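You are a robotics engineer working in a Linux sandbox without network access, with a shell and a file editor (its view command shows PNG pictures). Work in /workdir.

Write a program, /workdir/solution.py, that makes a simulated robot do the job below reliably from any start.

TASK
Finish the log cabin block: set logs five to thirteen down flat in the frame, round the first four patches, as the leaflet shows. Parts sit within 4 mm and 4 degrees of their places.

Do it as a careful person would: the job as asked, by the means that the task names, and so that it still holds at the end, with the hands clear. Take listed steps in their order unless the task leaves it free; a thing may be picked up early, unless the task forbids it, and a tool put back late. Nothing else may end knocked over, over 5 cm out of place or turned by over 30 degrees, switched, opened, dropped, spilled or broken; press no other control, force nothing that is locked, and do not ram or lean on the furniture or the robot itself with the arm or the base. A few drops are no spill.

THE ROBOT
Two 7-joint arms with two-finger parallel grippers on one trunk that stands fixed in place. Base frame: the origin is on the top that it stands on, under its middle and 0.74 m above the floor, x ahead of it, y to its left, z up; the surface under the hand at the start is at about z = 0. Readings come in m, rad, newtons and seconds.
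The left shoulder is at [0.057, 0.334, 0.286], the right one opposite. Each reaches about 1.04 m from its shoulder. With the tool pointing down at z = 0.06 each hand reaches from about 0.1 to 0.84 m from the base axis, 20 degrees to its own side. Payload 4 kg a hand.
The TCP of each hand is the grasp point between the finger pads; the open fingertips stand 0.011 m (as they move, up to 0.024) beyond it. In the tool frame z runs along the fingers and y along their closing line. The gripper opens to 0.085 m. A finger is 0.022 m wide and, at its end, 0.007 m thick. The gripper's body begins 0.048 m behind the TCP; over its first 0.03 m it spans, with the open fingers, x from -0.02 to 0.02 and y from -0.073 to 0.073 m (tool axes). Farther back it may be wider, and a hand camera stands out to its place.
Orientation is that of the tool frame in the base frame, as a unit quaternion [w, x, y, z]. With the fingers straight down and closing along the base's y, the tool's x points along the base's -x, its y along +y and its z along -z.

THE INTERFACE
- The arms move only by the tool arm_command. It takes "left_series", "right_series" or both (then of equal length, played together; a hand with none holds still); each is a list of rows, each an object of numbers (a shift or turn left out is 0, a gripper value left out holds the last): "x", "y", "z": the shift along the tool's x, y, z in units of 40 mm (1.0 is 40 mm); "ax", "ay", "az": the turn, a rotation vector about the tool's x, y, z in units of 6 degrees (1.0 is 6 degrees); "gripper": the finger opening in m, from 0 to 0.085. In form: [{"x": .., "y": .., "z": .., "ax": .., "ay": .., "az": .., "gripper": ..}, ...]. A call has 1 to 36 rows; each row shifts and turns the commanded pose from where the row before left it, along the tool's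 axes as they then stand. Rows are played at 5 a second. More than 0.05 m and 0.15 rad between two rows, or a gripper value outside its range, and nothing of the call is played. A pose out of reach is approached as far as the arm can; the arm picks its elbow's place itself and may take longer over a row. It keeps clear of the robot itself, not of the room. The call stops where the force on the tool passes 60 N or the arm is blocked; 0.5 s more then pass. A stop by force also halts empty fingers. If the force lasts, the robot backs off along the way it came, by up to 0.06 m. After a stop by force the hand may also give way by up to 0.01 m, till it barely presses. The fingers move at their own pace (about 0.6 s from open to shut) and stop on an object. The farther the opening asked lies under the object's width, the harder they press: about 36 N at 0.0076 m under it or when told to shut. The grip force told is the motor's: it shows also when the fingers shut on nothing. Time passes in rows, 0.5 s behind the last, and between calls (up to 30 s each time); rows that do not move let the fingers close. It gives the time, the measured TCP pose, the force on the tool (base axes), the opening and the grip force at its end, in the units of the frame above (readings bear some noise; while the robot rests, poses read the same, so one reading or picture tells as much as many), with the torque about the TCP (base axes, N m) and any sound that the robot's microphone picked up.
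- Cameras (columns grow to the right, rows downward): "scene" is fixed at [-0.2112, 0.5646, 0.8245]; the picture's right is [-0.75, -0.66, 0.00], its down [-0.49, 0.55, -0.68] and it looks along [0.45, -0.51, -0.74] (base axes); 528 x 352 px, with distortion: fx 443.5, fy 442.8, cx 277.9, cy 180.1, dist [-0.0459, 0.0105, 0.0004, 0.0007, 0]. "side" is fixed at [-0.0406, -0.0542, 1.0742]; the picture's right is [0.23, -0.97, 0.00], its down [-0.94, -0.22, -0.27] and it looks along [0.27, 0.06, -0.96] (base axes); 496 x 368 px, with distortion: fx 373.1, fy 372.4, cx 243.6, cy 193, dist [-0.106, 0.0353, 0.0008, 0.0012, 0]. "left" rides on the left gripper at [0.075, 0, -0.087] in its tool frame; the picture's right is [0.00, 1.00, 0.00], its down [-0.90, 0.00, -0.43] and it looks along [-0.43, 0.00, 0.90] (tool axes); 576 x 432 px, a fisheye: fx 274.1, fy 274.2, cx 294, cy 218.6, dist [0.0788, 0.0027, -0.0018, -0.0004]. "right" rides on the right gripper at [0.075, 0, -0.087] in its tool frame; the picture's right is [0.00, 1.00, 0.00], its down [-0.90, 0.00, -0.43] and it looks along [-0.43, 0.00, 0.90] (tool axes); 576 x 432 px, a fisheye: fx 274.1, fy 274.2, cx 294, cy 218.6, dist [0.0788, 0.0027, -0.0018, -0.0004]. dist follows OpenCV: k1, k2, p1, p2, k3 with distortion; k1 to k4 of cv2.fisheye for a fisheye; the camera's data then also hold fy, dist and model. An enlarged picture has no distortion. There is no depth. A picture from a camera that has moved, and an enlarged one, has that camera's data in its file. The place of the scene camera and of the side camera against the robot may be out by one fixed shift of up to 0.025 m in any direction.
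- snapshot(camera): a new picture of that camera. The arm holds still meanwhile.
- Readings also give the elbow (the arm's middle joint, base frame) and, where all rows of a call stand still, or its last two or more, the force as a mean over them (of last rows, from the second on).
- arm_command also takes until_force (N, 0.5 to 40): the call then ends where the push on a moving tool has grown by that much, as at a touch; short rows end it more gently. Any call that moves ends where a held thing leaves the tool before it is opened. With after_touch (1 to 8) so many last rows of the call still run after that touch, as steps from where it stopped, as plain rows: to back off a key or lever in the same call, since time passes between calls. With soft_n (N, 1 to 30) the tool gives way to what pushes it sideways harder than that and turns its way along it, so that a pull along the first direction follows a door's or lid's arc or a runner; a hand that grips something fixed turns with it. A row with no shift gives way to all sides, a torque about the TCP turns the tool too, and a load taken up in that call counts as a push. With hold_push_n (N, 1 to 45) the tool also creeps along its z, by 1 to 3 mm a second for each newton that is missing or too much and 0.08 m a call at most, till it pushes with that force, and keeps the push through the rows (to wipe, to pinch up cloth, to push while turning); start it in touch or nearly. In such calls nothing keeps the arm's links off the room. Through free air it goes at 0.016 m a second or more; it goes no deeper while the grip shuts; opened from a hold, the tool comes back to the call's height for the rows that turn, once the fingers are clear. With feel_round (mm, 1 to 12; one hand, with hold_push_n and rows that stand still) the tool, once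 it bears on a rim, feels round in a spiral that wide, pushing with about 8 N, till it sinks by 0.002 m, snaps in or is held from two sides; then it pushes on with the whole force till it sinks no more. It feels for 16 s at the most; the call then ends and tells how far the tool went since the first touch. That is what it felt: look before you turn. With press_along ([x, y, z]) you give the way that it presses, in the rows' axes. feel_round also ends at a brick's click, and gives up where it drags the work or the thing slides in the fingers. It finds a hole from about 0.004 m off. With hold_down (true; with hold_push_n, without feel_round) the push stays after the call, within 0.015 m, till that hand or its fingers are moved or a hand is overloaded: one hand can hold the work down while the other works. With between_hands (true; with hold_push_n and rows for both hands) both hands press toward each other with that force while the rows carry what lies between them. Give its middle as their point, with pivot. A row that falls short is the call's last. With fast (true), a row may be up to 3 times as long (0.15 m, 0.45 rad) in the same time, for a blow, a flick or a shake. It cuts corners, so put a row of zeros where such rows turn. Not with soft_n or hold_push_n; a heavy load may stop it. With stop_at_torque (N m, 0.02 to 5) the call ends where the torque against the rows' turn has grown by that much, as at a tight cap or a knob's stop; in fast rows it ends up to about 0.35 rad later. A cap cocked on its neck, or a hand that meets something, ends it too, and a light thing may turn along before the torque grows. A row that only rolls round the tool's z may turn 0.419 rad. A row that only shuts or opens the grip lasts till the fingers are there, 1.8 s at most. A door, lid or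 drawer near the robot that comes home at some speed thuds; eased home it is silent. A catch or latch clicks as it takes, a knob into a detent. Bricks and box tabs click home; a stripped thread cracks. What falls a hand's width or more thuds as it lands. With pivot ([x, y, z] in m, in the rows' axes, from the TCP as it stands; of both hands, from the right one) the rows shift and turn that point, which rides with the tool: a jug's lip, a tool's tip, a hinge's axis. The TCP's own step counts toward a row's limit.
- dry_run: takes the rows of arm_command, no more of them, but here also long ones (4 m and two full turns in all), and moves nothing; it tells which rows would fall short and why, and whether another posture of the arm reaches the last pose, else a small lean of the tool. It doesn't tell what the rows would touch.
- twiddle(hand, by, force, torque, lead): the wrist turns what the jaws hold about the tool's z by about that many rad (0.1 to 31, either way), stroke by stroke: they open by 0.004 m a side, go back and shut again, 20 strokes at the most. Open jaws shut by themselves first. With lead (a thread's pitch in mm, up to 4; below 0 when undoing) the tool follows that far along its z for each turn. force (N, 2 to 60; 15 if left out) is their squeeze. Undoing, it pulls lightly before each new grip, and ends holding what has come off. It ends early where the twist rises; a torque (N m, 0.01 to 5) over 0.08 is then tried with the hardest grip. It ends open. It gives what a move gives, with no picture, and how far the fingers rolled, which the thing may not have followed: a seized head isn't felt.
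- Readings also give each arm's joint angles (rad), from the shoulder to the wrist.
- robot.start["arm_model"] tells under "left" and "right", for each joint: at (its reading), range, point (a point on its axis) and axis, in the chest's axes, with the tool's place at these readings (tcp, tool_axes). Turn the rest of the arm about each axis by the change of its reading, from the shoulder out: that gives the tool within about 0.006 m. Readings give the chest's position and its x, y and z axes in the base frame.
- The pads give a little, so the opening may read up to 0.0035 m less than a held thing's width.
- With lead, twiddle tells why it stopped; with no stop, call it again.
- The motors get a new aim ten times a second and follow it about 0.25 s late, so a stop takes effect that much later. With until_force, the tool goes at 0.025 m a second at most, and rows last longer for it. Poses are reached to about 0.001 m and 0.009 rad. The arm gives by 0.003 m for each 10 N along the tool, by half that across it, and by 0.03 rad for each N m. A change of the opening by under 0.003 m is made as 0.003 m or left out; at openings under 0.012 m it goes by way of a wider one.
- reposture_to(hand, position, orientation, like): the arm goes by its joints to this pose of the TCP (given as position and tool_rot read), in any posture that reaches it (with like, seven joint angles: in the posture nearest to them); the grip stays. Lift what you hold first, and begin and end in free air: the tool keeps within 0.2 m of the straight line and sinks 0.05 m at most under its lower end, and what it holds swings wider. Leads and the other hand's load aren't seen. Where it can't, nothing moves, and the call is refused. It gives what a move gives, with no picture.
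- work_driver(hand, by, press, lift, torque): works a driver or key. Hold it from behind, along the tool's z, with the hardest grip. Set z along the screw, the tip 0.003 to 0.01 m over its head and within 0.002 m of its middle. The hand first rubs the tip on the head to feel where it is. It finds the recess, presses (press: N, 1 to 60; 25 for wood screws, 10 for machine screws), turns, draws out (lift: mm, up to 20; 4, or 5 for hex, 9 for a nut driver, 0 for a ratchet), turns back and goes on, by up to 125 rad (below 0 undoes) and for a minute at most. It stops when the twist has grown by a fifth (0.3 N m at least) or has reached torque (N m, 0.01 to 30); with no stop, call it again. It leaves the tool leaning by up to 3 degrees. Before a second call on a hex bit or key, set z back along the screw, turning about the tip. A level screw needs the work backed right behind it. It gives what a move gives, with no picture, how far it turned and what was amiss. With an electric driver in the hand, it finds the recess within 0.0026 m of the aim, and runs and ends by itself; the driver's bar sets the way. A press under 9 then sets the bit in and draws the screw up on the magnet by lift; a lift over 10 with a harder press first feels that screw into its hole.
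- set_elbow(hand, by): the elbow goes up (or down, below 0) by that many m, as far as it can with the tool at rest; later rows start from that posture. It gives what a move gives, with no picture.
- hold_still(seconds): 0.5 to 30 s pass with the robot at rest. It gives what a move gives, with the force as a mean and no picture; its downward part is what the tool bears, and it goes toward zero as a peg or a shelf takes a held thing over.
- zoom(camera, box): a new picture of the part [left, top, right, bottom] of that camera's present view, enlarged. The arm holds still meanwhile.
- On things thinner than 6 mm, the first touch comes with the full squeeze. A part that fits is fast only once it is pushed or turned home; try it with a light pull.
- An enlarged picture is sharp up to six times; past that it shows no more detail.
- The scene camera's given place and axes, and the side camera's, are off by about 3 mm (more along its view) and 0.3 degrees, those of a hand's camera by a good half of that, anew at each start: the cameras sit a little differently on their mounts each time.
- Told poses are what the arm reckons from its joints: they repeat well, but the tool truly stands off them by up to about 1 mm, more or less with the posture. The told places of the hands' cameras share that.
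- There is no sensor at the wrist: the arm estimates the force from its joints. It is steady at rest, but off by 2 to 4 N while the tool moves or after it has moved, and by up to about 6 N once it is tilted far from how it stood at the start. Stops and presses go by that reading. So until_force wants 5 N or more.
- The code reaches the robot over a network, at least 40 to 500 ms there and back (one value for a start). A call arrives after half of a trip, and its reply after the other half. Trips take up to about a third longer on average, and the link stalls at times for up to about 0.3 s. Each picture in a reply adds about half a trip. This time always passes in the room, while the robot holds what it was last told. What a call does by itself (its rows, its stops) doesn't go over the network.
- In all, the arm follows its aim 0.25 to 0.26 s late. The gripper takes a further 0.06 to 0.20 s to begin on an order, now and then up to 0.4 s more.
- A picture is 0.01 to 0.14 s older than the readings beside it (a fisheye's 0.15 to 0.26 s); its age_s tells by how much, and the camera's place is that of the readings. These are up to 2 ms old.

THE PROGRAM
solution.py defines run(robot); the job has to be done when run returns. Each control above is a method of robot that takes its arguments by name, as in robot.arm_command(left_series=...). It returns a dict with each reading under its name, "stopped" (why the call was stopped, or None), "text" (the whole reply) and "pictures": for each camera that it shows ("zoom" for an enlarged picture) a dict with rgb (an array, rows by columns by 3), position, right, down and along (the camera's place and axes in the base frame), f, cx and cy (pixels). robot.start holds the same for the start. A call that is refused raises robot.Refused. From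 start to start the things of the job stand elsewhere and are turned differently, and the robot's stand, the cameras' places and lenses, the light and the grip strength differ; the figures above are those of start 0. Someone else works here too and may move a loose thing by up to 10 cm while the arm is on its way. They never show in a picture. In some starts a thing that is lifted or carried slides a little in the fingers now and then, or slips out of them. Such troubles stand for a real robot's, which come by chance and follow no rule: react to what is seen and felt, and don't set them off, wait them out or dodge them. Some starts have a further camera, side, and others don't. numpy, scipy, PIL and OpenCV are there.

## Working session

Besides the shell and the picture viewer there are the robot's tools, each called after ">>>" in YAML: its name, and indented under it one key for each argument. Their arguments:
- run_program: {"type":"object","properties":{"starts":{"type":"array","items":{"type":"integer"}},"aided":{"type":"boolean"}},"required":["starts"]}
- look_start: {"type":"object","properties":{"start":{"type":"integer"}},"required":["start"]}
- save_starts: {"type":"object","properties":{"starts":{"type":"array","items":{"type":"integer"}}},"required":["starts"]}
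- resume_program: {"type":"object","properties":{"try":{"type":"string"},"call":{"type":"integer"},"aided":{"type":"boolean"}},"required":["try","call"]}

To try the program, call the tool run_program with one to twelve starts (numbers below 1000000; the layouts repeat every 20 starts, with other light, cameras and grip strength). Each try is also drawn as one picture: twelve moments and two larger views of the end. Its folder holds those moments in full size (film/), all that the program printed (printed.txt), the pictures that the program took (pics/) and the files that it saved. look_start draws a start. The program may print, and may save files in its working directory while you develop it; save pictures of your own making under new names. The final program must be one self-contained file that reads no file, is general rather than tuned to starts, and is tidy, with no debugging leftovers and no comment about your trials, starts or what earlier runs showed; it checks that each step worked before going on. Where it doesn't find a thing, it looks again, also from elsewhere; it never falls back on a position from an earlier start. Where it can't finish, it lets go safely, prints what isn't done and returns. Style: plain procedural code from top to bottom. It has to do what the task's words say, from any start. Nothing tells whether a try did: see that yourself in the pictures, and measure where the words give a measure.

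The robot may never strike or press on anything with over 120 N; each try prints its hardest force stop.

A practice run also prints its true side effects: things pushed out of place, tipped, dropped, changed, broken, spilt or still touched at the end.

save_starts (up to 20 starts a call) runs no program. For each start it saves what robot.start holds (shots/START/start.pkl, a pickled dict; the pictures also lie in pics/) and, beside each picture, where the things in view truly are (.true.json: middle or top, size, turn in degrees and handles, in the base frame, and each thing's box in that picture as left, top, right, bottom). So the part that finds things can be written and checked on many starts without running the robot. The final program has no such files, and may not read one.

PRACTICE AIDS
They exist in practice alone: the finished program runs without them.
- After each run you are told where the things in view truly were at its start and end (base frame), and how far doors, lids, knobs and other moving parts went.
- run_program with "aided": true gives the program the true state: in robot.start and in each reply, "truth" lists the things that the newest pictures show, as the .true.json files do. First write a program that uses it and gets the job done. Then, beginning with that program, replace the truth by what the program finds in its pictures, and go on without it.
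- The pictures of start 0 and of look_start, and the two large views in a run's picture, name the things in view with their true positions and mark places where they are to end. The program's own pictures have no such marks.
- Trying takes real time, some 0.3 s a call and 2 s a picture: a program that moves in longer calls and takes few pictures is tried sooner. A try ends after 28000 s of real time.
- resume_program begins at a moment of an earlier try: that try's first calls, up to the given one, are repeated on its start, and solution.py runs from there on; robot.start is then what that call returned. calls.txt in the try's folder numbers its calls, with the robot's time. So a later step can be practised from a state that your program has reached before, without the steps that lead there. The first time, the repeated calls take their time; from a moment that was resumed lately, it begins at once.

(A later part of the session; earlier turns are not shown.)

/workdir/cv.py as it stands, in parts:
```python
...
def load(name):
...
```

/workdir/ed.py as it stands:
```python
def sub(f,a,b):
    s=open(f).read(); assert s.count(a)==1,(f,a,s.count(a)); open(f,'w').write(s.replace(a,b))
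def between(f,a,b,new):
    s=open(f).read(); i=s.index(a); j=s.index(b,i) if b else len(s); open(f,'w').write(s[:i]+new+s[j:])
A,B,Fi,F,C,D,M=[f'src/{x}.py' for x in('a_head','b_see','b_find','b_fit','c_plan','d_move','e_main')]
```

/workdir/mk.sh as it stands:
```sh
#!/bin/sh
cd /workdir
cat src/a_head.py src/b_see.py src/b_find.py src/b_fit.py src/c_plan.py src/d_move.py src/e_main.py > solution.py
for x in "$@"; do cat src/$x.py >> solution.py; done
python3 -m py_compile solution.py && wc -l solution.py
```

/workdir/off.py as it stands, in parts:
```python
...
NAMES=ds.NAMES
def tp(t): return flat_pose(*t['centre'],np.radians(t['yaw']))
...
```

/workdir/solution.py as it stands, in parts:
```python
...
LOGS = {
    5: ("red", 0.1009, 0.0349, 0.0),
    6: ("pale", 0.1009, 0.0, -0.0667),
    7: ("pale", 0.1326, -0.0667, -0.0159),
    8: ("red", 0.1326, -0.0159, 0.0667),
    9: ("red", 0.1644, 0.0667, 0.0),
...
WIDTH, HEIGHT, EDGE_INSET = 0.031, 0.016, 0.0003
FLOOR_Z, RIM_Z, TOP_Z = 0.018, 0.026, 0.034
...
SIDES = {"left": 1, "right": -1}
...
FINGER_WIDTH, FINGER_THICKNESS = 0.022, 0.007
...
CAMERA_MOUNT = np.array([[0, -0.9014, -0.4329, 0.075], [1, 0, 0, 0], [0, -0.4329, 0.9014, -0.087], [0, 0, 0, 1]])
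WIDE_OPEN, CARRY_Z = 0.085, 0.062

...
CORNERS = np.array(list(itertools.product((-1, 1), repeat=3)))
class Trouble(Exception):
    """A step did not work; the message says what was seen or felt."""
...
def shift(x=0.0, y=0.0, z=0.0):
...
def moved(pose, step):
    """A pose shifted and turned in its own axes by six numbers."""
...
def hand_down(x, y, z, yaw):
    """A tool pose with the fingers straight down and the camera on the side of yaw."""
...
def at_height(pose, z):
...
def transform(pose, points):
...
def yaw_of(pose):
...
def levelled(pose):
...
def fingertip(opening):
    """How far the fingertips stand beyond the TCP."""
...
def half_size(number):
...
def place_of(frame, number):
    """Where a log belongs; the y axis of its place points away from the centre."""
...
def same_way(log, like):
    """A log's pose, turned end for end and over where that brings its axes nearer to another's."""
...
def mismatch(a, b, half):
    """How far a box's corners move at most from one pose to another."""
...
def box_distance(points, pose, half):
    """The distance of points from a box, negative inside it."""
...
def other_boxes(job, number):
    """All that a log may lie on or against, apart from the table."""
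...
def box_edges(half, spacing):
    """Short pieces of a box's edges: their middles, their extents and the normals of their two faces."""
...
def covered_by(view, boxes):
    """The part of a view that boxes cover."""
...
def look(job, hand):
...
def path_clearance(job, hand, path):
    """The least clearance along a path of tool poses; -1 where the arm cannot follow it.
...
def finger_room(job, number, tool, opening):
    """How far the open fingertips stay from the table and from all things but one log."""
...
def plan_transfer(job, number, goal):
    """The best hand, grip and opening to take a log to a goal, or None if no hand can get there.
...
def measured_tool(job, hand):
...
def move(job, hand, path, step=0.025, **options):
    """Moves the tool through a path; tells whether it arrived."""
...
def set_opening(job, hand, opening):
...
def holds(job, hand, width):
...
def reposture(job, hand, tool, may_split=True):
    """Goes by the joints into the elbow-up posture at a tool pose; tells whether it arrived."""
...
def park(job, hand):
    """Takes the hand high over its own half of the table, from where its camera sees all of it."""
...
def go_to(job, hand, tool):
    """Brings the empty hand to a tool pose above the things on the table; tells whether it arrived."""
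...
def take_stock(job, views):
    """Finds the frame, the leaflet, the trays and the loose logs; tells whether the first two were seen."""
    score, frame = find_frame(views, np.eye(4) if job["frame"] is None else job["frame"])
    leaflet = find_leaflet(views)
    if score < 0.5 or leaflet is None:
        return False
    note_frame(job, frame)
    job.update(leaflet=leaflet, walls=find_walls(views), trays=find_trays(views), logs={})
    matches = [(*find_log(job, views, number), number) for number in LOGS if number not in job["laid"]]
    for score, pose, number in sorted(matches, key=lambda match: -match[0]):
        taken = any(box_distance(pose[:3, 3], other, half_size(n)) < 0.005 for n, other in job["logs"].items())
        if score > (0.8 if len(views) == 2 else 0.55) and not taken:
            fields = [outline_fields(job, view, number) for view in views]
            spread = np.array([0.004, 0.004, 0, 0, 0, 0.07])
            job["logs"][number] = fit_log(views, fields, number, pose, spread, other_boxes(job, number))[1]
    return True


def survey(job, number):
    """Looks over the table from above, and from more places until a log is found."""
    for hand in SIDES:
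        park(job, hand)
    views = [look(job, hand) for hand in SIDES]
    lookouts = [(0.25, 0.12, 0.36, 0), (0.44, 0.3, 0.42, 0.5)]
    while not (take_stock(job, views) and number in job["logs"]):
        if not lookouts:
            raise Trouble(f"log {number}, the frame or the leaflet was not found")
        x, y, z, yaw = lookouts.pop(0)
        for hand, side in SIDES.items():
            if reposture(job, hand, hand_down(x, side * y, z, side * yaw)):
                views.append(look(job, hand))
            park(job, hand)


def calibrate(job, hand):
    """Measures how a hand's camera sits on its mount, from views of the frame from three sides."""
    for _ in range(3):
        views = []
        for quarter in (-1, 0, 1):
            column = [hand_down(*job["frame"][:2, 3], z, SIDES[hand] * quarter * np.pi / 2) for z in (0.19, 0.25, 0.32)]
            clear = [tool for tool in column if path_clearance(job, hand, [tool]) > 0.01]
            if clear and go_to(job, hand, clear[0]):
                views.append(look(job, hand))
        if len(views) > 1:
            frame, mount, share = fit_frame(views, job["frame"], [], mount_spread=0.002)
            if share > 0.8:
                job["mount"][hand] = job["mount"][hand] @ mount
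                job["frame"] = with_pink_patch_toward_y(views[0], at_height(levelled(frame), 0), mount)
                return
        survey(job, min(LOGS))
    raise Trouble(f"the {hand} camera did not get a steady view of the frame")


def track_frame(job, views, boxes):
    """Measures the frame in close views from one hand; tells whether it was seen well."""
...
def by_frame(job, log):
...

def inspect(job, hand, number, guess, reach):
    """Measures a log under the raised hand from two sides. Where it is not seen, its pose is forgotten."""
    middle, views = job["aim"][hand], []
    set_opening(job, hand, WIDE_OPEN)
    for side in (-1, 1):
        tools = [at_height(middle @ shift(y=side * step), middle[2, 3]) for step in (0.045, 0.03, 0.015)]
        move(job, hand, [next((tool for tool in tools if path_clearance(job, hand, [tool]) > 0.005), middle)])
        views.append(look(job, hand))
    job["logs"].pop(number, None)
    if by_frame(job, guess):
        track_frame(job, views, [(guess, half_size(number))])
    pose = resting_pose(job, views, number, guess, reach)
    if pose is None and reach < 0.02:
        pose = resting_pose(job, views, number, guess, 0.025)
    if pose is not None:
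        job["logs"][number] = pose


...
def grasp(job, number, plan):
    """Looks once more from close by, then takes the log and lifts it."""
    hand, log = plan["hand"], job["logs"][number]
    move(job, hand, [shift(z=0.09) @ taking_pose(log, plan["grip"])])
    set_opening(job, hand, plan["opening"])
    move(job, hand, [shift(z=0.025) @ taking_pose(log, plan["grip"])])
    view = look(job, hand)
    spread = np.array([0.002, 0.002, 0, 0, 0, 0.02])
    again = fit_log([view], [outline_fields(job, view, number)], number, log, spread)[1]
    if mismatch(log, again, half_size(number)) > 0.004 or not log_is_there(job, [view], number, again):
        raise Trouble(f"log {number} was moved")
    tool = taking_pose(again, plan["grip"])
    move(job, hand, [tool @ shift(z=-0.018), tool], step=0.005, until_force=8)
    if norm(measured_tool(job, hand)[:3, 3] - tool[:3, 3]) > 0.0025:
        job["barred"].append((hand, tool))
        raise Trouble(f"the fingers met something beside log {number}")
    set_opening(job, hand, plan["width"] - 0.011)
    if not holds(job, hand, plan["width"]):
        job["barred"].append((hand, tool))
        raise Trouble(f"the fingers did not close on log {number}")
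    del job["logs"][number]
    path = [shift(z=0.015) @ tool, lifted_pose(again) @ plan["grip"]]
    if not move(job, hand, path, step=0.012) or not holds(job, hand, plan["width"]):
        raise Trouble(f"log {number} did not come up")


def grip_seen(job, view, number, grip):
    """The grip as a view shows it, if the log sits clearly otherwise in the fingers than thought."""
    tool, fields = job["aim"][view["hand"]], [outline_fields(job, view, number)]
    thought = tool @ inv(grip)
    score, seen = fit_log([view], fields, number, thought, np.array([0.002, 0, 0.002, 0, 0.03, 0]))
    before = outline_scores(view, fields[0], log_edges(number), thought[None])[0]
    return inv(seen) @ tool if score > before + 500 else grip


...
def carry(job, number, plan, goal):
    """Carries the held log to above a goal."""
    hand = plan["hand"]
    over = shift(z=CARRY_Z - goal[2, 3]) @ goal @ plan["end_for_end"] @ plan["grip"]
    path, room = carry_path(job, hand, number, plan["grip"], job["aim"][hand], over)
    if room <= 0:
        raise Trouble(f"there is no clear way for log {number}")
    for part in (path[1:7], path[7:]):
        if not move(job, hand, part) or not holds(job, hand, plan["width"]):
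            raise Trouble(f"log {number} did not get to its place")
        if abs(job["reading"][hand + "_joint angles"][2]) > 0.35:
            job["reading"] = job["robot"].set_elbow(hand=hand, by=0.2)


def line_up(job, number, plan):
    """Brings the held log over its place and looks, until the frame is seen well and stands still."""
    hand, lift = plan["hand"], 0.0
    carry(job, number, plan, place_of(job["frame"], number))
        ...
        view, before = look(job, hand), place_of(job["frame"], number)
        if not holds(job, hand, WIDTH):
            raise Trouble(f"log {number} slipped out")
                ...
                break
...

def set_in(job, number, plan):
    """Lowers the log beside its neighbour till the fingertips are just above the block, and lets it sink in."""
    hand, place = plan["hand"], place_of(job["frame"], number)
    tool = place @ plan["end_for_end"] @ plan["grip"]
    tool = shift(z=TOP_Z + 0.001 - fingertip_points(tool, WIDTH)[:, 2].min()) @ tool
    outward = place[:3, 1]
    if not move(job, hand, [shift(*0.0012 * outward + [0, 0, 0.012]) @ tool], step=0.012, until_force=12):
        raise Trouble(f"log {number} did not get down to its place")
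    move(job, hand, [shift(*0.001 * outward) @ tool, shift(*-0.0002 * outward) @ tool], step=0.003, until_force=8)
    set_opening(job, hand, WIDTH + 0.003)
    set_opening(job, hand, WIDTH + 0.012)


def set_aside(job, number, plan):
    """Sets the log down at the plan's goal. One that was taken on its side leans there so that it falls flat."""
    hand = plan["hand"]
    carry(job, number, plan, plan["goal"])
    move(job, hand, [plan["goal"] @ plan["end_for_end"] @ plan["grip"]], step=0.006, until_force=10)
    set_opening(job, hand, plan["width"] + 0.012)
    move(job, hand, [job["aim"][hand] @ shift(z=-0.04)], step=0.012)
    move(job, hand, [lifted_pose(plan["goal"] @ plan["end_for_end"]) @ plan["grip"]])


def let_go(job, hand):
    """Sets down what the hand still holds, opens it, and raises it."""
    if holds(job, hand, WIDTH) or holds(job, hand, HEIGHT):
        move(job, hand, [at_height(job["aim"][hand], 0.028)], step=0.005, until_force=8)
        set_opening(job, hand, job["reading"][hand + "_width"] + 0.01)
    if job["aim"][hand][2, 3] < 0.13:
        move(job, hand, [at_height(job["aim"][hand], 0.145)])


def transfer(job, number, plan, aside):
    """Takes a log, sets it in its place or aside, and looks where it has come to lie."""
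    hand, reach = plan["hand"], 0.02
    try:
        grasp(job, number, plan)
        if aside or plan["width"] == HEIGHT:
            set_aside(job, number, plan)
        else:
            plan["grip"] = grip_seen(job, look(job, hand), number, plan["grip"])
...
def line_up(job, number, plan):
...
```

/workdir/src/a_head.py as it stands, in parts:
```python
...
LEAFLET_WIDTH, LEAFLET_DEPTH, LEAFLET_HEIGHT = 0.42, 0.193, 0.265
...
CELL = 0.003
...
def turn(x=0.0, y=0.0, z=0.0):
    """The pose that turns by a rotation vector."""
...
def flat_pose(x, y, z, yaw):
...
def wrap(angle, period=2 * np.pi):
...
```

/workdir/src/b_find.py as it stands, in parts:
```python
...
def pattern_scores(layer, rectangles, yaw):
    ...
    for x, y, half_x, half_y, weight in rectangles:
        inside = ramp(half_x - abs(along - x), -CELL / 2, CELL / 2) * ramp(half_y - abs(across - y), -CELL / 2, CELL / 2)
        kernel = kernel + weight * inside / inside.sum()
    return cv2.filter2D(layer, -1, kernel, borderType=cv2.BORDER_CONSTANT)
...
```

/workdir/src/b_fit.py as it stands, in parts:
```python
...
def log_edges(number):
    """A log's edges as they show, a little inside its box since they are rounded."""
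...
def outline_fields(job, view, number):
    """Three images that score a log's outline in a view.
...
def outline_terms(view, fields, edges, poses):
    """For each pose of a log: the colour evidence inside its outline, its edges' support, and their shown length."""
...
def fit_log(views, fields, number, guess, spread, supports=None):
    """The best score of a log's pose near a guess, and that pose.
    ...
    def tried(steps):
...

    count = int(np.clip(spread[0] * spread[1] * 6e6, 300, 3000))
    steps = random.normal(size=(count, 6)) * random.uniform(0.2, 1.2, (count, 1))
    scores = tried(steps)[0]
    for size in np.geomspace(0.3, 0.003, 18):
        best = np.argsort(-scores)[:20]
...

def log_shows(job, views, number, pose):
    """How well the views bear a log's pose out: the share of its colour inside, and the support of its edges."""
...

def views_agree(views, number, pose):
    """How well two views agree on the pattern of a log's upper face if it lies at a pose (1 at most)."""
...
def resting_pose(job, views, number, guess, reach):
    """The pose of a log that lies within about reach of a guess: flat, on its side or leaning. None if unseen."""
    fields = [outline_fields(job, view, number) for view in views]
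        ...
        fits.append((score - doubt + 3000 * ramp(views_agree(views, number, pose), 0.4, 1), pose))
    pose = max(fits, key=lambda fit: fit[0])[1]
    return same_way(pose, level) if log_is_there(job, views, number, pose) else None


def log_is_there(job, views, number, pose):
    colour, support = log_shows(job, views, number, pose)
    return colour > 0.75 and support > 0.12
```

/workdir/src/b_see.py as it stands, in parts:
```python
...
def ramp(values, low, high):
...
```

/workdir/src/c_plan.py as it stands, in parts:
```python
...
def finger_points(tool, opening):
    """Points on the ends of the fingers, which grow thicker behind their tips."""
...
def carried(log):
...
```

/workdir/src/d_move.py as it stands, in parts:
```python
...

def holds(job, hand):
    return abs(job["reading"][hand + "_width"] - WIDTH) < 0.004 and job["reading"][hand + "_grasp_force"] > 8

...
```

```bash
cd /workdir && cat > e2.py <<'E'
from ed import *
sub(A,"WIDE_OPEN, CARRY_Z = 0.085, 0.062","WIDE_OPEN, STROKE_OPENING, CARRY_Z = 0.085, 0.06, 0.062")
sub(F,'''    count = int(np.clip(spread[0] * spread[1] * 6e6, 300, 3000))
    steps = random.normal(size=(count, 6)) * random.uniform(0.2, 1.2, (count, 1))
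    scores = tried(steps)[0]
''','''    count = 300 + int(1.2e7 * spread[0] * spread[1])
    steps = random.normal(size=(count, 6)) * random.uniform(0.2, 1.2, (count, 1))
    scores = np.concatenate([tried(part)[0] for part in np.array_split(steps, count // 500 + 1)])
''')
sub(F,'''flat, on its side or leaning. None if unseen."""''','''flat, on its side or leaning."""''')
sub(F,'''    pose = max(fits, key=lambda fit: fit[0])[1]
    return same_way(pose, level) if log_is_there(job, views, number, pose) else None
''','''    return same_way(max(fits, key=lambda fit: fit[0])[1], level)
''')
between(F,"def log_shows","def views_agree",'''def log_is_there(job, views, number, pose):
    """Whether the views bear a log's pose out, by its colour inside and the support of its edges."""
    core = pose, half_size(number) - [0.002, 0.002, HEIGHT / 2 - 0.001]
    colours = [view[LOGS[number][0]][covered_by(view, [core]) & view["seen"]] for view in views]
    _, support, length = np.sum([outline_terms(view, outline_fields(job, view, number), log_edges(number), pose[None])
                                 for view in views], axis=0)[:, 0]
    return np.concatenate([[0], *colours]).mean() > 0.75 and support > 0.12 * max(length, 100)


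''')
s=open(F).read(); i=s.rindex("\n\ndef log_is_there"); open(F,'w').write(s[:i])
sub(M,'''spread, other_boxes(job, number))[1]
    return True
''','''spread, other_boxes(job, number))[1]
            job["homes"].setdefault(number, job["logs"][number])
    return True
''')
between(M,"def inspect","def grip_seen",'''def inspect(job, hand, number, guess, close=False):
    """Measures a log under the raised hand from two sides. Where it is not seen, its pose is forgotten.

    It is sought widely round the guess, unless it is expected close to it and is found there.
    """
    middle, across, views = job["aim"][hand], levelled(guess)[:3, 1], []
    set_opening(job, hand, WIDE_OPEN)
    for side in (-1, 1):
        tools = [shift(*side * step * across) @ middle for step in (0.045, 0.03, 0.015)]
        move(job, hand, [next((tool for tool in tools if path_clearance(job, hand, [tool]) > 0.005), middle)])
        views.append(look(job, hand))
    job["logs"].pop(number, None)
    if by_frame(job, guess):
        track_frame(job, views, [(guess, half_size(number))])
    for reaches in [[0.006]] * close + [[0.03, 0.006]]:
        pose = guess
        for reach in reaches:
            pose = resting_pose(job, views, number, pose, reach)
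        if log_is_there(job, views, number, pose):
            job["logs"][number] = pose
            return


def reach_over(job, number, start, end):
    """Brings a hand over the start of a stroke that both fingertips make side by side along a log.

    Gives the hand and the tool's poses at both ends of the stroke.
    """
    choices = []
    for hand, side in itertools.product(SIDES, (-1, 1)):
        first, last = (pose @ hand_down(0, 0, fingertip(STROKE_OPENING), side * np.pi / 2) for pose in (start, end))
        room = min(path_clearance(job, hand, [shift(z=0.09) @ first, first, last, shift(z=0.09) @ last]), 0.02)
        choices.append((room + 0.001 * (job["aim"][hand][2, 3] < 0.3), room, hand, first, last))
    _, room, hand, first, last = max(choices, key=lambda choice: choice[0])
    if room <= 0 or not go_to(job, hand, shift(z=0.09) @ first):
        raise Trouble(f"no hand can get at log {number}")
    set_opening(job, hand, STROKE_OPENING)
    return hand, first, last


def seek(job, number):
    """Finds a log from above, or else from close over each side of the frame, where a pale one hardly shows."""
    survey(job, number)
    for quarter in range(4):
        if number not in job["logs"]:
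            side = place_of(job["frame"], 6 + (number + quarter - 6) % 4)
            inspect(job, reach_over(job, number, side, side)[0], number, side)
    if number not in job["logs"]:
        raise Trouble(f"log {number} was not found")


# ---------------------------------------------------------------- taking a log

def in_place(job, number, tolerance):
    log, place = job["logs"].get(number), place_of(job["frame"], number)
    return log is not None and mismatch(same_way(log, place), place, half_size(number)) < tolerance


def leans(log):
    return abs(log[2, 2]) < 0.9995


def steep(log):
    return abs(log[2, 1]) > 0.37


def approach(job, number, aside):
    """Brings a hand over a log and measures it, until the plan suits how it lies. None if it lies too steeply."""
    for _ in range(4):
        expected = job["logs"][number]
        if steep(expected):
            return None
        plan = plan_transfer(job, number, job["homes"][number] if aside else place_of(job["frame"], number))
        if plan is None:
            job["barred"] = []
            del job["logs"][number]
            raise Trouble(f"no hand can take log {number} where it lies")
        hand, tool = plan["hand"], expected @ plan["grip"]
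        if not go_to(job, hand, shift(z=0.09) @ tool):
            job["barred"].append((hand, tool))
            raise Trouble(f"the hand did not get over log {number}")
        set_opening(job, hand, plan["opening"])
        plain = not leans(expected) and not by_frame(job, expected)
        if plain:
            views = [look(job, hand)]
            job["logs"][number] = log = resting_pose(job, views, number, expected, 0.008)
            plain = not leans(log) and log_is_there(job, views, number, log)
        if not plain:
            inspect(job, hand, number, expected, close=True)
            if number not in job["logs"]:
                raise Trouble(f"log {number} is not where it was")
            job["logs"][number] = log = same_way(job["logs"][number], expected)
        change = mismatch(expected, log, half_size(number))
        room = finger_room(job, number, log @ plan["grip"], plan["opening"])
        if change < 0.004 and room > plan["fingers"] - 0.001 or change < 0.015 and room > 0.002 and not steep(log):
            return {**plan, "fingers": room}
    raise Trouble(f"log {number} did not lie still")


def grasp(job, number, plan):
    """Looks once more from close by, then takes the log and lifts it."""
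    hand, log = plan["hand"], job["logs"][number]
    move(job, hand, [shift(z=0.09) @ log @ plan["grip"]])
    set_opening(job, hand, plan["opening"])
    move(job, hand, [shift(z=0.025) @ log @ plan["grip"]])
    view = look(job, hand)
    spread = np.array([0.002, 0.002, 0, 0, 0, 0.02])
    again = fit_log([view], [outline_fields(job, view, number)], number, log, spread)[1]
    if mismatch(log, again, half_size(number)) > 0.004 or not log_is_there(job, [view], number, again):
        raise Trouble(f"log {number} was moved")
    tool = again @ plan["grip"]
    move(job, hand, [tool @ shift(z=-0.018), tool], step=0.005, until_force=8)
    if norm(measured_tool(job, hand)[:3, 3] - tool[:3, 3]) > 0.0025:
        job["barred"].append((hand, tool))
        raise Trouble(f"the fingers met something beside log {number}")
    set_opening(job, hand, WIDTH - 0.011)
    if not holds(job, hand):
        job["barred"].append((hand, tool))
        raise Trouble(f"the fingers did not close on log {number}")
    del job["logs"][number]
    if not move(job, hand, [shift(z=0.015) @ tool, carried(again) @ plan["grip"]], step=0.012) or not holds(job, hand):
        raise Trouble(f"log {number} did not come up")


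''')
between(M,"def survey","def calibrate",'''def survey(job, number):
    """Looks over the table from above, and from more places until a log is found."""
    for hand in SIDES:
        park(job, hand)
    views = [look(job, hand) for hand in SIDES]
    lookouts = [(0.25, 0.12, 0.36, 0), (0.44, 0.3, 0.42, 0.5)]
    while not (take_stock(job, views) and number in job["logs"]) and lookouts:
        x, y, z, yaw = lookouts.pop(0)
        for hand, side in SIDES.items():
            if reposture(job, hand, hand_down(x, side * y, z, side * yaw)):
                views.append(look(job, hand))
            park(job, hand)
    if job["frame"] is None:
        raise Trouble("the frame or the leaflet was not found")


''')
sub(M,'''over = shift(z=CARRY_Z - goal[2, 3]) @ goal @ plan''','''over = carried(goal) @ plan''')
sub(M,'''holds(job, hand, plan["width"]):
            raise Trouble(f"log {number} did not get to''','''holds(job, hand):
            raise Trouble(f"log {number} did not get to''')
sub(M,'''if not holds(job, hand, WIDTH):''','''if not holds(job, hand):''')
between(M,"def set_in",None,'''def set_in(job, number, plan):
    """Lowers the log till the fingertips are just above the block, moves it up to the block and lets it sink in."""
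    hand, place = plan["hand"], place_of(job["frame"], number)
    tool = place @ plan["end_for_end"] @ plan["grip"]
    tool = shift(z=TOP_Z + 0.001 - finger_points(tool, WIDTH)[:, 2].min()) @ tool
    outward = place[:3, 1]
    if not move(job, hand, [shift(*0.005 * outward + [0, 0, 0.012]) @ tool], step=0.012, until_force=12):
        raise Trouble(f"log {number} did not get down to its place")
    move(job, hand, [shift(*0.005 * outward) @ tool, shift(*-0.0002 * outward) @ tool], step=0.003, until_force=8)
    set_opening(job, hand, WIDTH + 0.003)
    set_opening(job, hand, WIDTH + 0.012)


def let_go(job, hand):
    """Sets down what the hand still holds, opens it, and raises it."""
    if holds(job, hand):
        move(job, hand, [at_height(job["aim"][hand], 0.025)], step=0.005, until_force=8)
        set_opening(job, hand, WIDTH + 0.01)
    if job["aim"][hand][2, 3] < 0.13:
        move(job, hand, [at_height(job["aim"][hand], 0.145)])


def transfer(job, number, plan, aside):
    """Takes a log, sets it in its place or back where it came from, and looks where it has come to lie."""
    hand, went_in = plan["hand"], False
    try:
        grasp(job, number, plan)
        if aside:
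            carry(job, number, plan, job["homes"][number])
        else:
            plan["grip"] = grip_seen(job, look(job, hand), number, plan["grip"])
            line_up(job, number, plan)
            set_in(job, number, plan)
            went_in = True
    except Trouble as trouble:
        print(trouble)
    guess = job["logs"].get(number, job["aim"][hand] @ inv(plan["grip"]))
    let_go(job, hand)
    inspect(job, hand, number, guess, close=went_in)


# ---------------------------------------------------------------- freeing a log that the fingers cannot take

def slide_goal(job, number, aside):
    """The log's place if it can slide there, or else the nearest pose at which the fingers have room."""
    log, half, boxes = job["logs"][number], half_size(number), other_boxes(job, number)
    start = at_height(levelled(log), transform(log, CORNERS * half)[:, 2].min() + HEIGHT / 2)
    outline = box_edges(half - [0, 0, 0.003], 0.005)[0]

    def way_is_free(step):
        poses = [moved(start, part * np.array(step)) for part in np.linspace(0, 1, 9)]
        gaps = [min(box_distance(transform(pose, outline), *box).min() for box in boxes) for pose in poses]
        return gaps[-1] > -0.0005 and min(gaps) > min(gaps[0], 0) - 0.002

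    place = same_way(place_of(job["frame"], number), start)
    home = inv(start) @ place
    if not aside and mismatch(start, place, half) < 0.06 and way_is_free([*home[:2, 3], 0, 0, 0, yaw_of(home)]):
        return place
    grips = [hand_down(part * half[0], 0, 0.0015 + fingertip(WIDTH), 0) for part in (-0.4, 0, 0.4)]
    steps = sorted(itertools.product(np.arange(-0.1, 0.101, 0.01), np.arange(-0.028, 0.029, 0.004)), key=norm)
    for gap, step in itertools.product((0.02, 0.008), steps[1:]):
        goal = start @ shift(*step)
        room = max(finger_room(job, number, goal @ grip, WIDTH + gap) for grip in grips)
        if room > 0.001 and way_is_free([*step, 0, 0, 0, 0]):
            return goal
    raise Trouble(f"log {number} is hemmed in")


def slide(job, number, aside):
    """Slides a log under the fingertips, which press lightly on its top, and looks where it lies then."""
    log, goal = job["logs"][number], slide_goal(job, number, aside)
    top = transform(log, CORNERS * [STROKE_OPENING / 2, WIDTH / 2, HEIGHT / 2])[:, 2].max()
    way = (goal - log)[:2, 3]
    overshoot = shift(*0.0018 * way / max(norm(way), 0.002))
    hand, start, end = reach_over(job, number, at_height(levelled(log), top), at_height(overshoot @ goal, top))
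    move(job, hand, [shift(z=0.005) @ start], step=0.015, until_force=12)
    move(job, hand, [shift(z=-0.012) @ start], step=0.002, until_force=5)
    if job["reading"]["stopped"]:
        end = at_height(end, job["aim"][hand][2, 3])
        move(job, hand, [job["aim"][hand], end, end, end], step=0.002, hold_push_n=7)
    let_go(job, hand)
    inspect(job, hand, number, goal)


def topple(job, number):
    """Pushes a steep log off what it leans on, or one on its side over toward more room, and looks again."""
    log, half, boxes = job["logs"][number], half_size(number), other_boxes(job, number)
    level, heights = levelled(log), transform(log, CORNERS * half)[:, 2]

    def room_toward(side):
        beside = transform(level, [[x, side * y, 0] for x in np.linspace(-half[0], half[0], 9) for y in (0.02, 0.035)])
        return np.min([box_distance(beside, *box) for box in boxes], axis=0).clip(0, HEIGHT).sum()

    if log[2, 2] > 0.45:
        side, z = np.sign(level[:3, 1] @ log[:3, 2]), heights.min() + HEIGHT + 0.001
    else:
        side, z = max((-1, 1), key=room_toward), log[2, 3] + 0.009
    behind = transform(inv(level) @ log, CORNERS * half)[:, 1].max() + FINGER_WIDTH / 2 + 0.005
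    start, tips = at_height(level @ shift(y=-side * behind), z), hand_down(0, 0, fingertip(STROKE_OPENING), np.pi / 2)
    while finger_room(job, number, start @ tips, STROKE_OPENING) < 0.001:
        start = shift(z=0.001) @ start
    hand, start, end = reach_over(job, number, start, start @ shift(y=side * 0.028))
    move(job, hand, [shift(z=0.02) @ start], step=0.015, until_force=12)
    move(job, hand, [start, end], step=0.004, until_force=10)
    let_go(job, hand)
    inspect(job, hand, number, level @ shift(y=side * 0.015))


# ---------------------------------------------------------------- the job

def work_on(job, number, aside=False):
    """Works on a log until it is seen in its place, or aside if that is asked; tells whether it was."""
    job["barred"] = []
    for tolerance in np.linspace(0.003, 0.004, 8):
        try:
            if number not in job["logs"]:
                seek(job, number)
            plan = approach(job, number, aside)
            if plan is None:
                topple(job, number)
            elif in_place(job, number, tolerance):
                pass
            elif plan["fingers"] > 0.0005 and len(job["barred"]) < 2:
                transfer(job, number, plan, aside)
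            else:
                job["barred"] = []
                slide(job, number, aside)
        except Trouble as trouble:
            print(trouble)
        if in_place(job, number, tolerance):
            del job["logs"][number]
            job["laid"].append(number)
            return True
        if aside and number in job["logs"] and not by_frame(job, job["logs"][number]):
            return True
    return False


def lay(job, number):
    """Lays a log. If it does not go in, it is set aside while the logs round its place are put right."""
    job["logs"].pop(number, None)
    for _ in range(3):
        if number in job["laid"] or work_on(job, number):
            return
        if work_on(job, number, aside=True):
            for earlier in job["laid"][-4:]:
                job["laid"].remove(earlier)
                job["logs"][earlier] = place_of(job["frame"], earlier)
                if not work_on(job, earlier):
                    raise Trouble(f"log {earlier} did not get back into its place")
    raise Trouble(f"log {number} did not get into its place")


def run(robot):
    job = dict(robot=robot, reading=robot.start, table={}, mount={hand: np.eye(4) for hand in SIDES},
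               frame=None, leaflet=None, logs={}, homes={}, laid=[], barred=[])
    job["aim"] = {hand: measured_tool(job, hand) for hand in SIDES}
    try:
        survey(job, min(LOGS))
        for hand in SIDES:
            calibrate(job, hand)
        for number in LOGS:
            lay(job, number)
        for hand in SIDES:
            park(job, hand)
    except (Trouble, robot.Refused) as trouble:
        print(f"Stopped: {trouble}. Not laid: logs {[number for number in LOGS if number not in job['laid']]}.")
        for hand in SIDES:
            let_go(job, hand)
''')
E
python3 e2.py && ./mk.sh && grep -n "roll_of\|on_side\|taking_pose\|lifted_pose\|fingertip_points\|plan\[\"width\"\]\|log_shows\|make_plan\|free_spots\|Q\[" solution.py; awk 'length>120{print FILENAME": "FNR}' solution.py; tail -22 src/b_fit.py; cat ds.py
```

```text
1338 solution.py
solution.py: 312
    patterns, clear = [], True
    for view in views:
        pixels = project(view, transform(pose, face * half))
        patch = sample(view["tones"], pixels)
        patterns.append(patch - blur(patch, 2.5))
        clear &= sample(grow(~view["seen"], 6).astype(np.float32), pixels) == 0
    first, second = patterns[0][clear], patterns[-1][clear]
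    return np.sum(first * second) / (norm(first) * norm(second) + 1e-6)


def resting_pose(job, views, number, guess, reach):
    """The pose of a log that lies within about reach of a guess: flat, on its side or leaning."""
    fields = [outline_fields(job, view, number) for view in views]
    level, supports = levelled(guess), other_boxes(job, number)
    flat = np.array([reach, reach, 0, 0, 0, 12 * reach])
    leaning = flat + [0, 0, 0.001, 0.2, 0.07, 0]
    fits = []
    for roll, spread, doubt in ((0, flat, 0), (np.pi / 2, flat, 100),
                                (0, leaning, 700), (-0.65, leaning, 700), (0.65, leaning, 700)):
        score, pose = fit_log(views, fields, number, level @ turn(x=roll), spread, supports)
        fits.append((score - doubt + 3000 * ramp(views_agree(views, number, pose), 0.4, 1), pose))
    return same_way(max(fits, key=lambda fit: fit[0])[1], level)
import pickle,glob,json,cv2,numpy as np,os
NAMES={5:'dotted log',6:'pale dotted log',7:'pale flowered log',8:'checked log',9:'flowered log',10:'pale striped log',11:'plain log',12:'dark striped log',13:'dark leafy log'}
def shots(run):
    """all snapshots of a run: dict(pic,hand,tag,reading,truth,T)"""
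    L=pickle.load(open(f'runs/{run}/log.pkl','rb'))
    files=sorted([f for f in glob.glob(f'runs/{run}/pics/*.png') if not os.path.basename(f).startswith('000_')],key=lambda f:int(os.path.basename(f).split('_')[0]))
    out=[];reading=None;T={};plan=None
    for e in L:
        if e['call']=='plan': plan=e['plan']
        if 'reply' not in e: continue
        r=e['reply']
        for t in r.get('truth') or []: T[t['name']]=t
        if 'clock' in r and 'left_position' in r: reading=r
        if e['call']=='snapshot':
            f=files[len(out)]; d=json.load(open(f[:-4]+'.json')); d['rgb']=cv2.imread(f)[:,:,::-1].copy()
            assert e['kw']['camera'] in f
            out.append(dict(pic=d,hand=e['kw']['camera'],tag=e['tag'],reading=reading,T=dict(T),file=f,plan=plan,extra=e.get('extra')))
    return out
```

```bash
cd /workdir && python3 - <<'E'
from ed import *
sub(M,'''inspect(job, reach_over(job, number, side, side)[0], number, side)''','''inspect(job, reach_over(job, number, carried(side), carried(side))[0], number, side)''')
E
sed -n 1,40p t15.py; ls shots | head -30; ls shots/3 shots/3/pics
```

```text
from off import *
import glob
for run in sorted(glob.glob('runs/013*')):
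    L=pickle.load(open(run+'/log.pkl','rb')); T={}; i=0; n=0; job=None
    for e in L:
        if e['call']=='spy': continue
        i+=1; r=e.get('reply')
        if not r: continue
        job=e.get('extra') or job
        for t in r.get('truth') or []: T[t['name']]=t
        if r.get('stopped') and 'grasp' in e['tag'] and 'force' in r['stopped']:
            n+=1
            if n>3: continue
            h='left' if 'left_series' in e['kw'] else 'right'; k=int(e['tag'].split()[0]); tool=measured_tool({'reading':r},h); P=tp(T[NAMES[k]]); w=r[h+'_width']
            tips=transform(inv(P),fingertip_points(tool,w)); F=at_height(tp(T['block frame']),0)
            ft=transform(inv(F),fingertip_points(tool,w))
            print(run[5:],i,k,r['stopped'][15:90],'F',r[h+'_force'],'w',w,'\n    tips in log: x',(tips[:,0].mean()*1e3).round(1),'y',np.round(np.unique((tips[:,1]*1e3).round())),'z',(tips[:,2].min()*1e3).round(1),'abs z',(ft[:,2].min()*1e3).round(1),'log z',P[2,3], 'in frame',(ft[:,:2].min(0)*1e3).round(),(ft[:,:2].max(0)*1e3).round(),'tilt',np.degrees(np.arccos(-tool[2,2])).round())
0
1
10
11
12
13
14
15
16
17
18
19
2
3
4
5
6
7
8
9
shots/3:
pics
start.pkl

shots/3/pics:
000_left.json
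000_left.png
000_left.true.json
000_right.json
000_right.png
000_right.true.json
000_scene.json
000_scene.png
000_scene.true.json
000_side.json
000_side.png
000_side.true.json
```

```bash
cd /workdir && cat mkjob.py | head -30; grep -l "shots/" t*.py | head; python3 - <<'E'
import json,glob
d=json.load(open('/workdir/shots/3/pics/000_scene.true.json')); print(type(d), d[:2] if isinstance(d,list) else list(d)[:5])
E
sed -n 1,30p t14.py
```

```text
import sys,pickle,base64
run,call=sys.argv[1],int(sys.argv[2]); i=0; job=None
for e in pickle.load(open(f'runs/{run}/log.pkl','rb')):
    if e['call']=='spy': continue
    i+=1
    if i>call: break
    job=e.get('extra') or job
job['reading']=None
open('src/x_job.py','w').write(f"\n\nimport base64\nJOB0=pickle.loads(base64.b64decode({base64.b64encode(pickle.dumps(job))!r}))\n")
t.py
t2.py
t4.py
tab.py
<class 'dict'> ['time_s', 'things']
from off import *
import collections
for run in('011_start40','011_start43'):
    D=collections.defaultdict(list)
    for e in pickle.load(open(f'runs/{run}/log.pkl','rb')):
        j=e.get('extra')
        if j:
            h=e['kw']['camera']; D[e['tag'].split(' ')[1]].append(err(j['aim'][h],measured_tool(j,h)))
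    for k,v in D.items(): v=np.array(v); print(run,k,len(v),'mean',v.mean(0),'max',abs(v).max(0))
L=pickle.load(open('runs/012_start43/log.pkl','rb'))
for e in L:
    if e['call']=='arm_command' and ('hold_push_n' in e['kw'] or 'until_force' in e['kw']): print(len(e['kw']['left_series']),e['reply']['text'][:330].replace('\n',' | '));
```

```bash
cd /workdir && sed -n 1,40p t4.py; cat lib.py | head -30
```

```text
from lib import *
import pickle,itertools
L=pickle.load(open('runs/008_start32/log.pkl','rb'))
pics=[load('shots/4/pics/000_scene'),load('shots/4/pics/000_side'),L[0]['pic'],L[1]['pic'],L[2]['pic'],L[6]['pic']]
ims=[]
t=np.linspace(0,2*np.pi,40)
for p in pics:
    c=project(p,np.array([0,0,0.12])); K=4; x0,y0=int(c[0])-60,int(c[1])-60
    im=cv2.warpAffine(p['rgb'],np.array([[K,0,-x0*K],[0,K,-y0*K]],float),(480,480),flags=cv2.INTER_CUBIC)
    im=np.clip(255*(im/255)**0.6,0,255).astype(np.uint8)
    def dr(P,col): cv2.polylines(im,[((project(p,P)-[x0,y0])*K).round().astype(np.int32)],False,col,1)
    for z,col in((0.092,(255,0,0)),(0.116,(0,255,0))):
        dr(np.array([[.08,.022,z],[.08,-.022,z],[-.1,-.022,z],[-.1,.022,z],[.08,.022,z]]),col)
    for z in(0.15,0.25,0.35): dr(np.c_[.018*np.cos(t)-0.24*(z-.11),.018*np.sin(t),t*0+z],(255,255,0))
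    ims.append(im)
cv2.imwrite('v/a.png',np.vstack([np.hstack(ims[:3]),np.hstack(ims[3:])])[:,:,::-1])
import numpy as np, cv2, json, glob
from scipy.spatial.transform import Rotation as Rot
from scipy.ndimage import map_coordinates
np.set_printoptions(precision=4,suppress=True,linewidth=160)
def load(f):
    f=f.replace('.png','')
    d=json.load(open(f+'.json'))
    for k in('position','right','down','along','dist'):
        if k in d: d[k]=np.array(d[k],float)
    d['rgb']=cv2.imread(f+'.png')[:,:,::-1].copy()
    return d
def project(pic,P,corr=None):
    A=np.array([pic['right'],pic['down'],pic['along']])
    q=(np.asarray(P)-pic['position'])@A.T
    if corr is not None:
        q=(q-corr[:3])@Rot.from_rotvec(corr[3:6]).as_matrix()
    x,y,z=q[...,0],q[...,1],q[...,2]
    m=pic.get('model')
    if m=='fisheye':
        r=np.hypot(x,y)+1e-12; t=np.arctan2(r,z); k=pic['dist']
        d=t*(1+k[0]*t**2+k[1]*t**4+k[2]*t**6+k[3]*t**8)/r
        u,v=x*d,y*d
    else:
        u,v=x/z,y/z
        if m:
            k1,k2,p1,p2,k3=pic['dist']; r2=u*u+v*v; g=1+k1*r2+k2*r2**2+k3*r2**3
            u,v=u*g+2*p1*u*v+p2*(r2+2*u*u), v*g+p1*(r2+2*v*v)+2*p2*u*v
    return np.stack([pic['f']*u+pic['cx'],pic.get('fy',pic['f'])*v+pic['cy']],-1)
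def ortho(pic,c,yaw,half,z,res,corr=None):
    g=np.arange(-half,half,res)
```

```bash
cd /workdir && cat > t31.py <<'E'
from off import *
import json,glob
L=pickle.load(open('runs/013_start48/log.pkl','rb')); J=[e['extra'] for e in L if e.get('extra')][1]
def things(s):
    T={}
    for f in glob.glob(f'shots/{s}/pics/*.true.json'):
        for t in json.load(open(f))['things']: T[t['name']]=t
    return T
def jobof(s):
    T=things(s); job=dict(J); job['frame']=at_height(tp(T['block frame']),0); t=T['log cabin leaflet']
    yaw=wrap(np.radians(t['yaw']),np.pi/2); job['leaflet']=flat_pose(*t['centre'][:2],0,yaw)@shift(-LEAFLET_DEPTH/2)
    job['walls']=(0.85,-0.8); job['trays']=[]; job['laid']=[]; job['barred']=[]; job['logs']={n:tp(T[NAMES[n]]) for n in LOGS if NAMES[n] in T}
    return job
if __name__=='__main__':
  print(J['walls'])
  for s in range(20):
    job=jobof(s); out=[]
    for n,log in job['logs'].items():
        best=-1
        for hand,side in itertools.product(SIDES,(-1,1)):
            first=shift(z=0.01)@log@hand_down(0,0,fingertip(.06),side*np.pi/2)
            best=max(best,min(path_clearance(job,hand,[shift(z=.09)@p,p]) for p in(shift(*log[:3,1]*k)@first for k in(-.025,.005))))
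        if best<0.005: out.append((n,log[:2,3].round(2).tolist(),round(best,3)))
    print(s,len(job['logs']),out)
E
python3 t31.py
```

```text
Traceback (most recent call last):
  File "/workdir/t31.py", line 15, in <module>
    print(J['walls'])
          ~^^^^^^^^^
KeyError: 'walls'
```

```bash
cd /workdir && sed -i "s/if e.get('extra')\]\[1\]/if 'walls' in (e.get('extra') or {})][-1]/" t31.py && sed -i "s/job=dict(J);/job=dict(J); job['aim']={h:hand_down(0.34,0.3*k,0.5,k*np.pi\/2) for h,k in SIDES.items()}; job['reading']=R0;/" t31.py && sed -i "s/^def things/R0=[e['extra'] for e in L if e.get('extra')][1]['reading']\ndef things/" t31.py && python3 t31.py
```

```text
(np.float64(0.7250000000000008), np.float64(-0.5239999999999998))
0 9 [(6, [0.29, -0.28], np.float64(-0.028)), (7, [0.22, 0.37], -1), (12, [0.29, 0.37], -1)]
1 9 [(6, [0.31, -0.33], -1), (7, [0.13, 0.02], np.float64(-0.023)), (9, [0.25, -0.34], np.float64(0.003)), (12, [0.26, 0.29], np.float64(-0.01))]
2 9 [(6, [0.3, -0.33], np.float64(-0.027)), (9, [0.23, -0.37], -1), (12, [0.28, 0.24], np.float64(-0.008))]
3 9 [(5, [0.3, 0.42], -1), (12, [0.24, 0.42], -1)]
4 9 [(6, [0.32, -0.33], -1), (12, [0.29, 0.27], np.float64(-0.025))]
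5 9 [(9, [0.24, -0.37], -1), (12, [0.28, 0.26], np.float64(-0.015))]
6 9 [(5, [0.3, 0.37], -1), (7, [0.18, 0.37], np.float64(-0.027)), (9, [0.19, -0.26], np.float64(0.005)), (12, [0.24, 0.37], -1), (13, [0.31, -0.25], np.float64(-0.014))]
7 9 [(5, [0.29, 0.27], np.float64(-0.034)), (6, [0.26, -0.32], np.float64(-0.01)), (7, [0.09, 0.2], np.float64(-0.001)), (9, [0.2, -0.33], np.float64(-0.01)), (13, [0.32, -0.33], -1)]
8 9 [(6, [0.29, -0.27], np.float64(-0.029)), (12, [0.29, 0.37], -1)]
9 9 [(5, [0.28, 0.44], -1), (7, [0.16, 0.43], -1), (12, [0.22, 0.44], -1)]
10 9 []
11 9 [(6, [0.32, -0.33], -1), (10, [0.14, 0.26], np.float64(-0.021)), (12, [0.32, 0.33], -1)]
12 9 [(6, [0.3, -0.45], -1), (9, [0.25, -0.43], -1)]
13 9 [(6, [0.31, -0.36], -1), (7, [0.09, 0.21], np.float64(0.001)), (9, [0.25, -0.37], -1), (12, [0.29, 0.27], np.float64(-0.025))]
14 9 [(6, [0.32, -0.37], -1), (7, [0.11, 0.04], np.float64(-0.009)), (9, [0.26, -0.37], -1)]
15 9 [(6, [0.3, -0.43], -1), (7, [0.09, 0.2], np.float64(0.004)), (8, [0.57, 0.14], np.float64(-0.011)), (9, [0.24, -0.45], -1)]
16 9 [(6, [0.3, -0.35], -1), (12, [0.27, 0.27], np.float64(-0.014))]
17 9 [(6, [0.31, -0.34], -1), (12, [0.29, 0.3], np.float64(-0.031))]
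18 9 [(6, [0.31, -0.42], -1), (9, [0.25, -0.43], -1)]
19 9 [(6, [0.3, -0.37], -1), (9, [0.24, -0.39], -1), (12, [0.24, 0.26], np.float64(-0.008))]
```

```bash
cd /workdir && cat > e3.py <<'E'
from ed import *
s=open(M).read(); i=s.index("def reach_over"); j=s.index("def seek"); s=s[:i]+'''def stroke_tool(point, facing=0.0, pitch=0.0):
    """The tool pose that has the fingertips' lowest edges on both sides of a level pose, along its y."""
    edge = shift(np.sign(pitch) * FINGER_WIDTH / 2, 0, -fingertip(STROKE_OPENING))
    return point @ hand_down(0, 0, 0, facing) @ turn(y=pitch) @ edge


def reach_over(job, number, start, end):
    """Brings a hand over the start of a stroke of its fingertips; gives the hand and the tool's poses at both ends."""
    choices = []
    for hand, facing, degrees in itertools.product(SIDES, (0, np.pi), range(-30, 41, 10)):
        first, last = (stroke_tool(point, facing, np.radians(degrees)) for point in (start, end))
        room = min(path_clearance(job, hand, [shift(z=0.09) @ first, first, last, shift(z=0.09) @ last]), 0.02)
        if room > 0.002:
            choices.append((room - 0.0004 * abs(degrees) + 0.001 * (job["aim"][hand][2, 3] < 0.3), hand, first, last))
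    for _, hand, first, last in sorted(choices, key=lambda choice: -choice[0])[:3]:
        if go_to(job, hand, shift(z=0.09) @ first):
            set_opening(job, hand, STROKE_OPENING)
            return hand, first, last
    raise Trouble(f"no hand can get at log {number}")


'''+s[j:]; open(M,'w').write(s)
between(M,"    hand, start, end = reach_over(job, number, at_height(levelled(log), top)","    move(job, hand, [shift(z=0.005) @ start]",'''    stroke = [at_height(levelled(pose), top) @ turn(z=np.pi / 2) for pose in (log, overshoot @ goal)]
    hand, start, end = reach_over(job, number, *stroke)
''')
sub(M,'''step=0.002, hold_push_n=7)''','''step=0.002, hold_push_n=7, press_along=(-end[2, :3]).tolist())''')
between(M,"    behind = transform(inv(level)","    move(job, hand, [shift(z=0.02) @ start]",'''    behind = transform(inv(level) @ log, CORNERS * half)[:, 1].max() + 0.005
    stroke = [at_height(level, z) @ shift(y=side * (STROKE_OPENING / 2 - behind + way)) for way in (0, 0.028)]
    while min(finger_room(job, number, stroke_tool(point), STROKE_OPENING) for point in stroke) < 0.001:
        stroke = [shift(z=0.001) @ point for point in stroke]
    hand, start, end = reach_over(job, number, *stroke)
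''')
sub(Fi,'''        inside = ramp(half_x - abs(along - x), -CELL / 2, CELL / 2) * ramp(half_y - abs(across - y), -CELL / 2, CELL / 2)
''','''        inside = ramp((half_x - abs(along - x)) / CELL, -0.5, 0.5) * ramp((half_y - abs(across - y)) / CELL, -0.5, 0.5)
''')
E
python3 e3.py && cat > t32.py <<'E'
from t31 import *
exec(open('src/e_main.py').read())
go_to=lambda *a:True; set_opening=lambda *a:None
for s in range(20):
    job=jobof(s); out=[]
    for n,log in job['logs'].items():
        for k,(t,a,b) in enumerate(((0,0.017,0.045),(0,-.017,-.045),(np.pi/2,0,0.015))):
            try: h,f,l=reach_over(job,n,*[shift(z=.008)@log@shift(y=y)@turn(z=t) for y in(a,b)]); p=round(np.degrees(np.arccos(-f[2,2])))
            except Trouble: p='X'
            if p=='X' or p>20: out.append(f'{n}.{k}:{p}')
    print(s,*out)
E
python3 t32.py
```

```text
0 7.0:30 7.1:X 9.0:X 12.1:30
1 6.1:30 7.2:30 9.0:30
2 9.1:30
3 12.1:30
4
5 9.1:30
6 5.1:30 7.1:X 7.2:30 12.0:30
7 9.1:X 13.1:30
8 12.1:30
9 7.0:30 7.1:30 7.2:30 10.0:X 12.1:30
10
11 10.0:X 10.2:30 12.1:30
12
13 6.1:30 7.0:X
14 6.1:30 7.0:X 7.1:30
15 8.1:X
16 6.1:30 9.0:30
17 6.1:30 9.0:30
18
19 9.1:30
```

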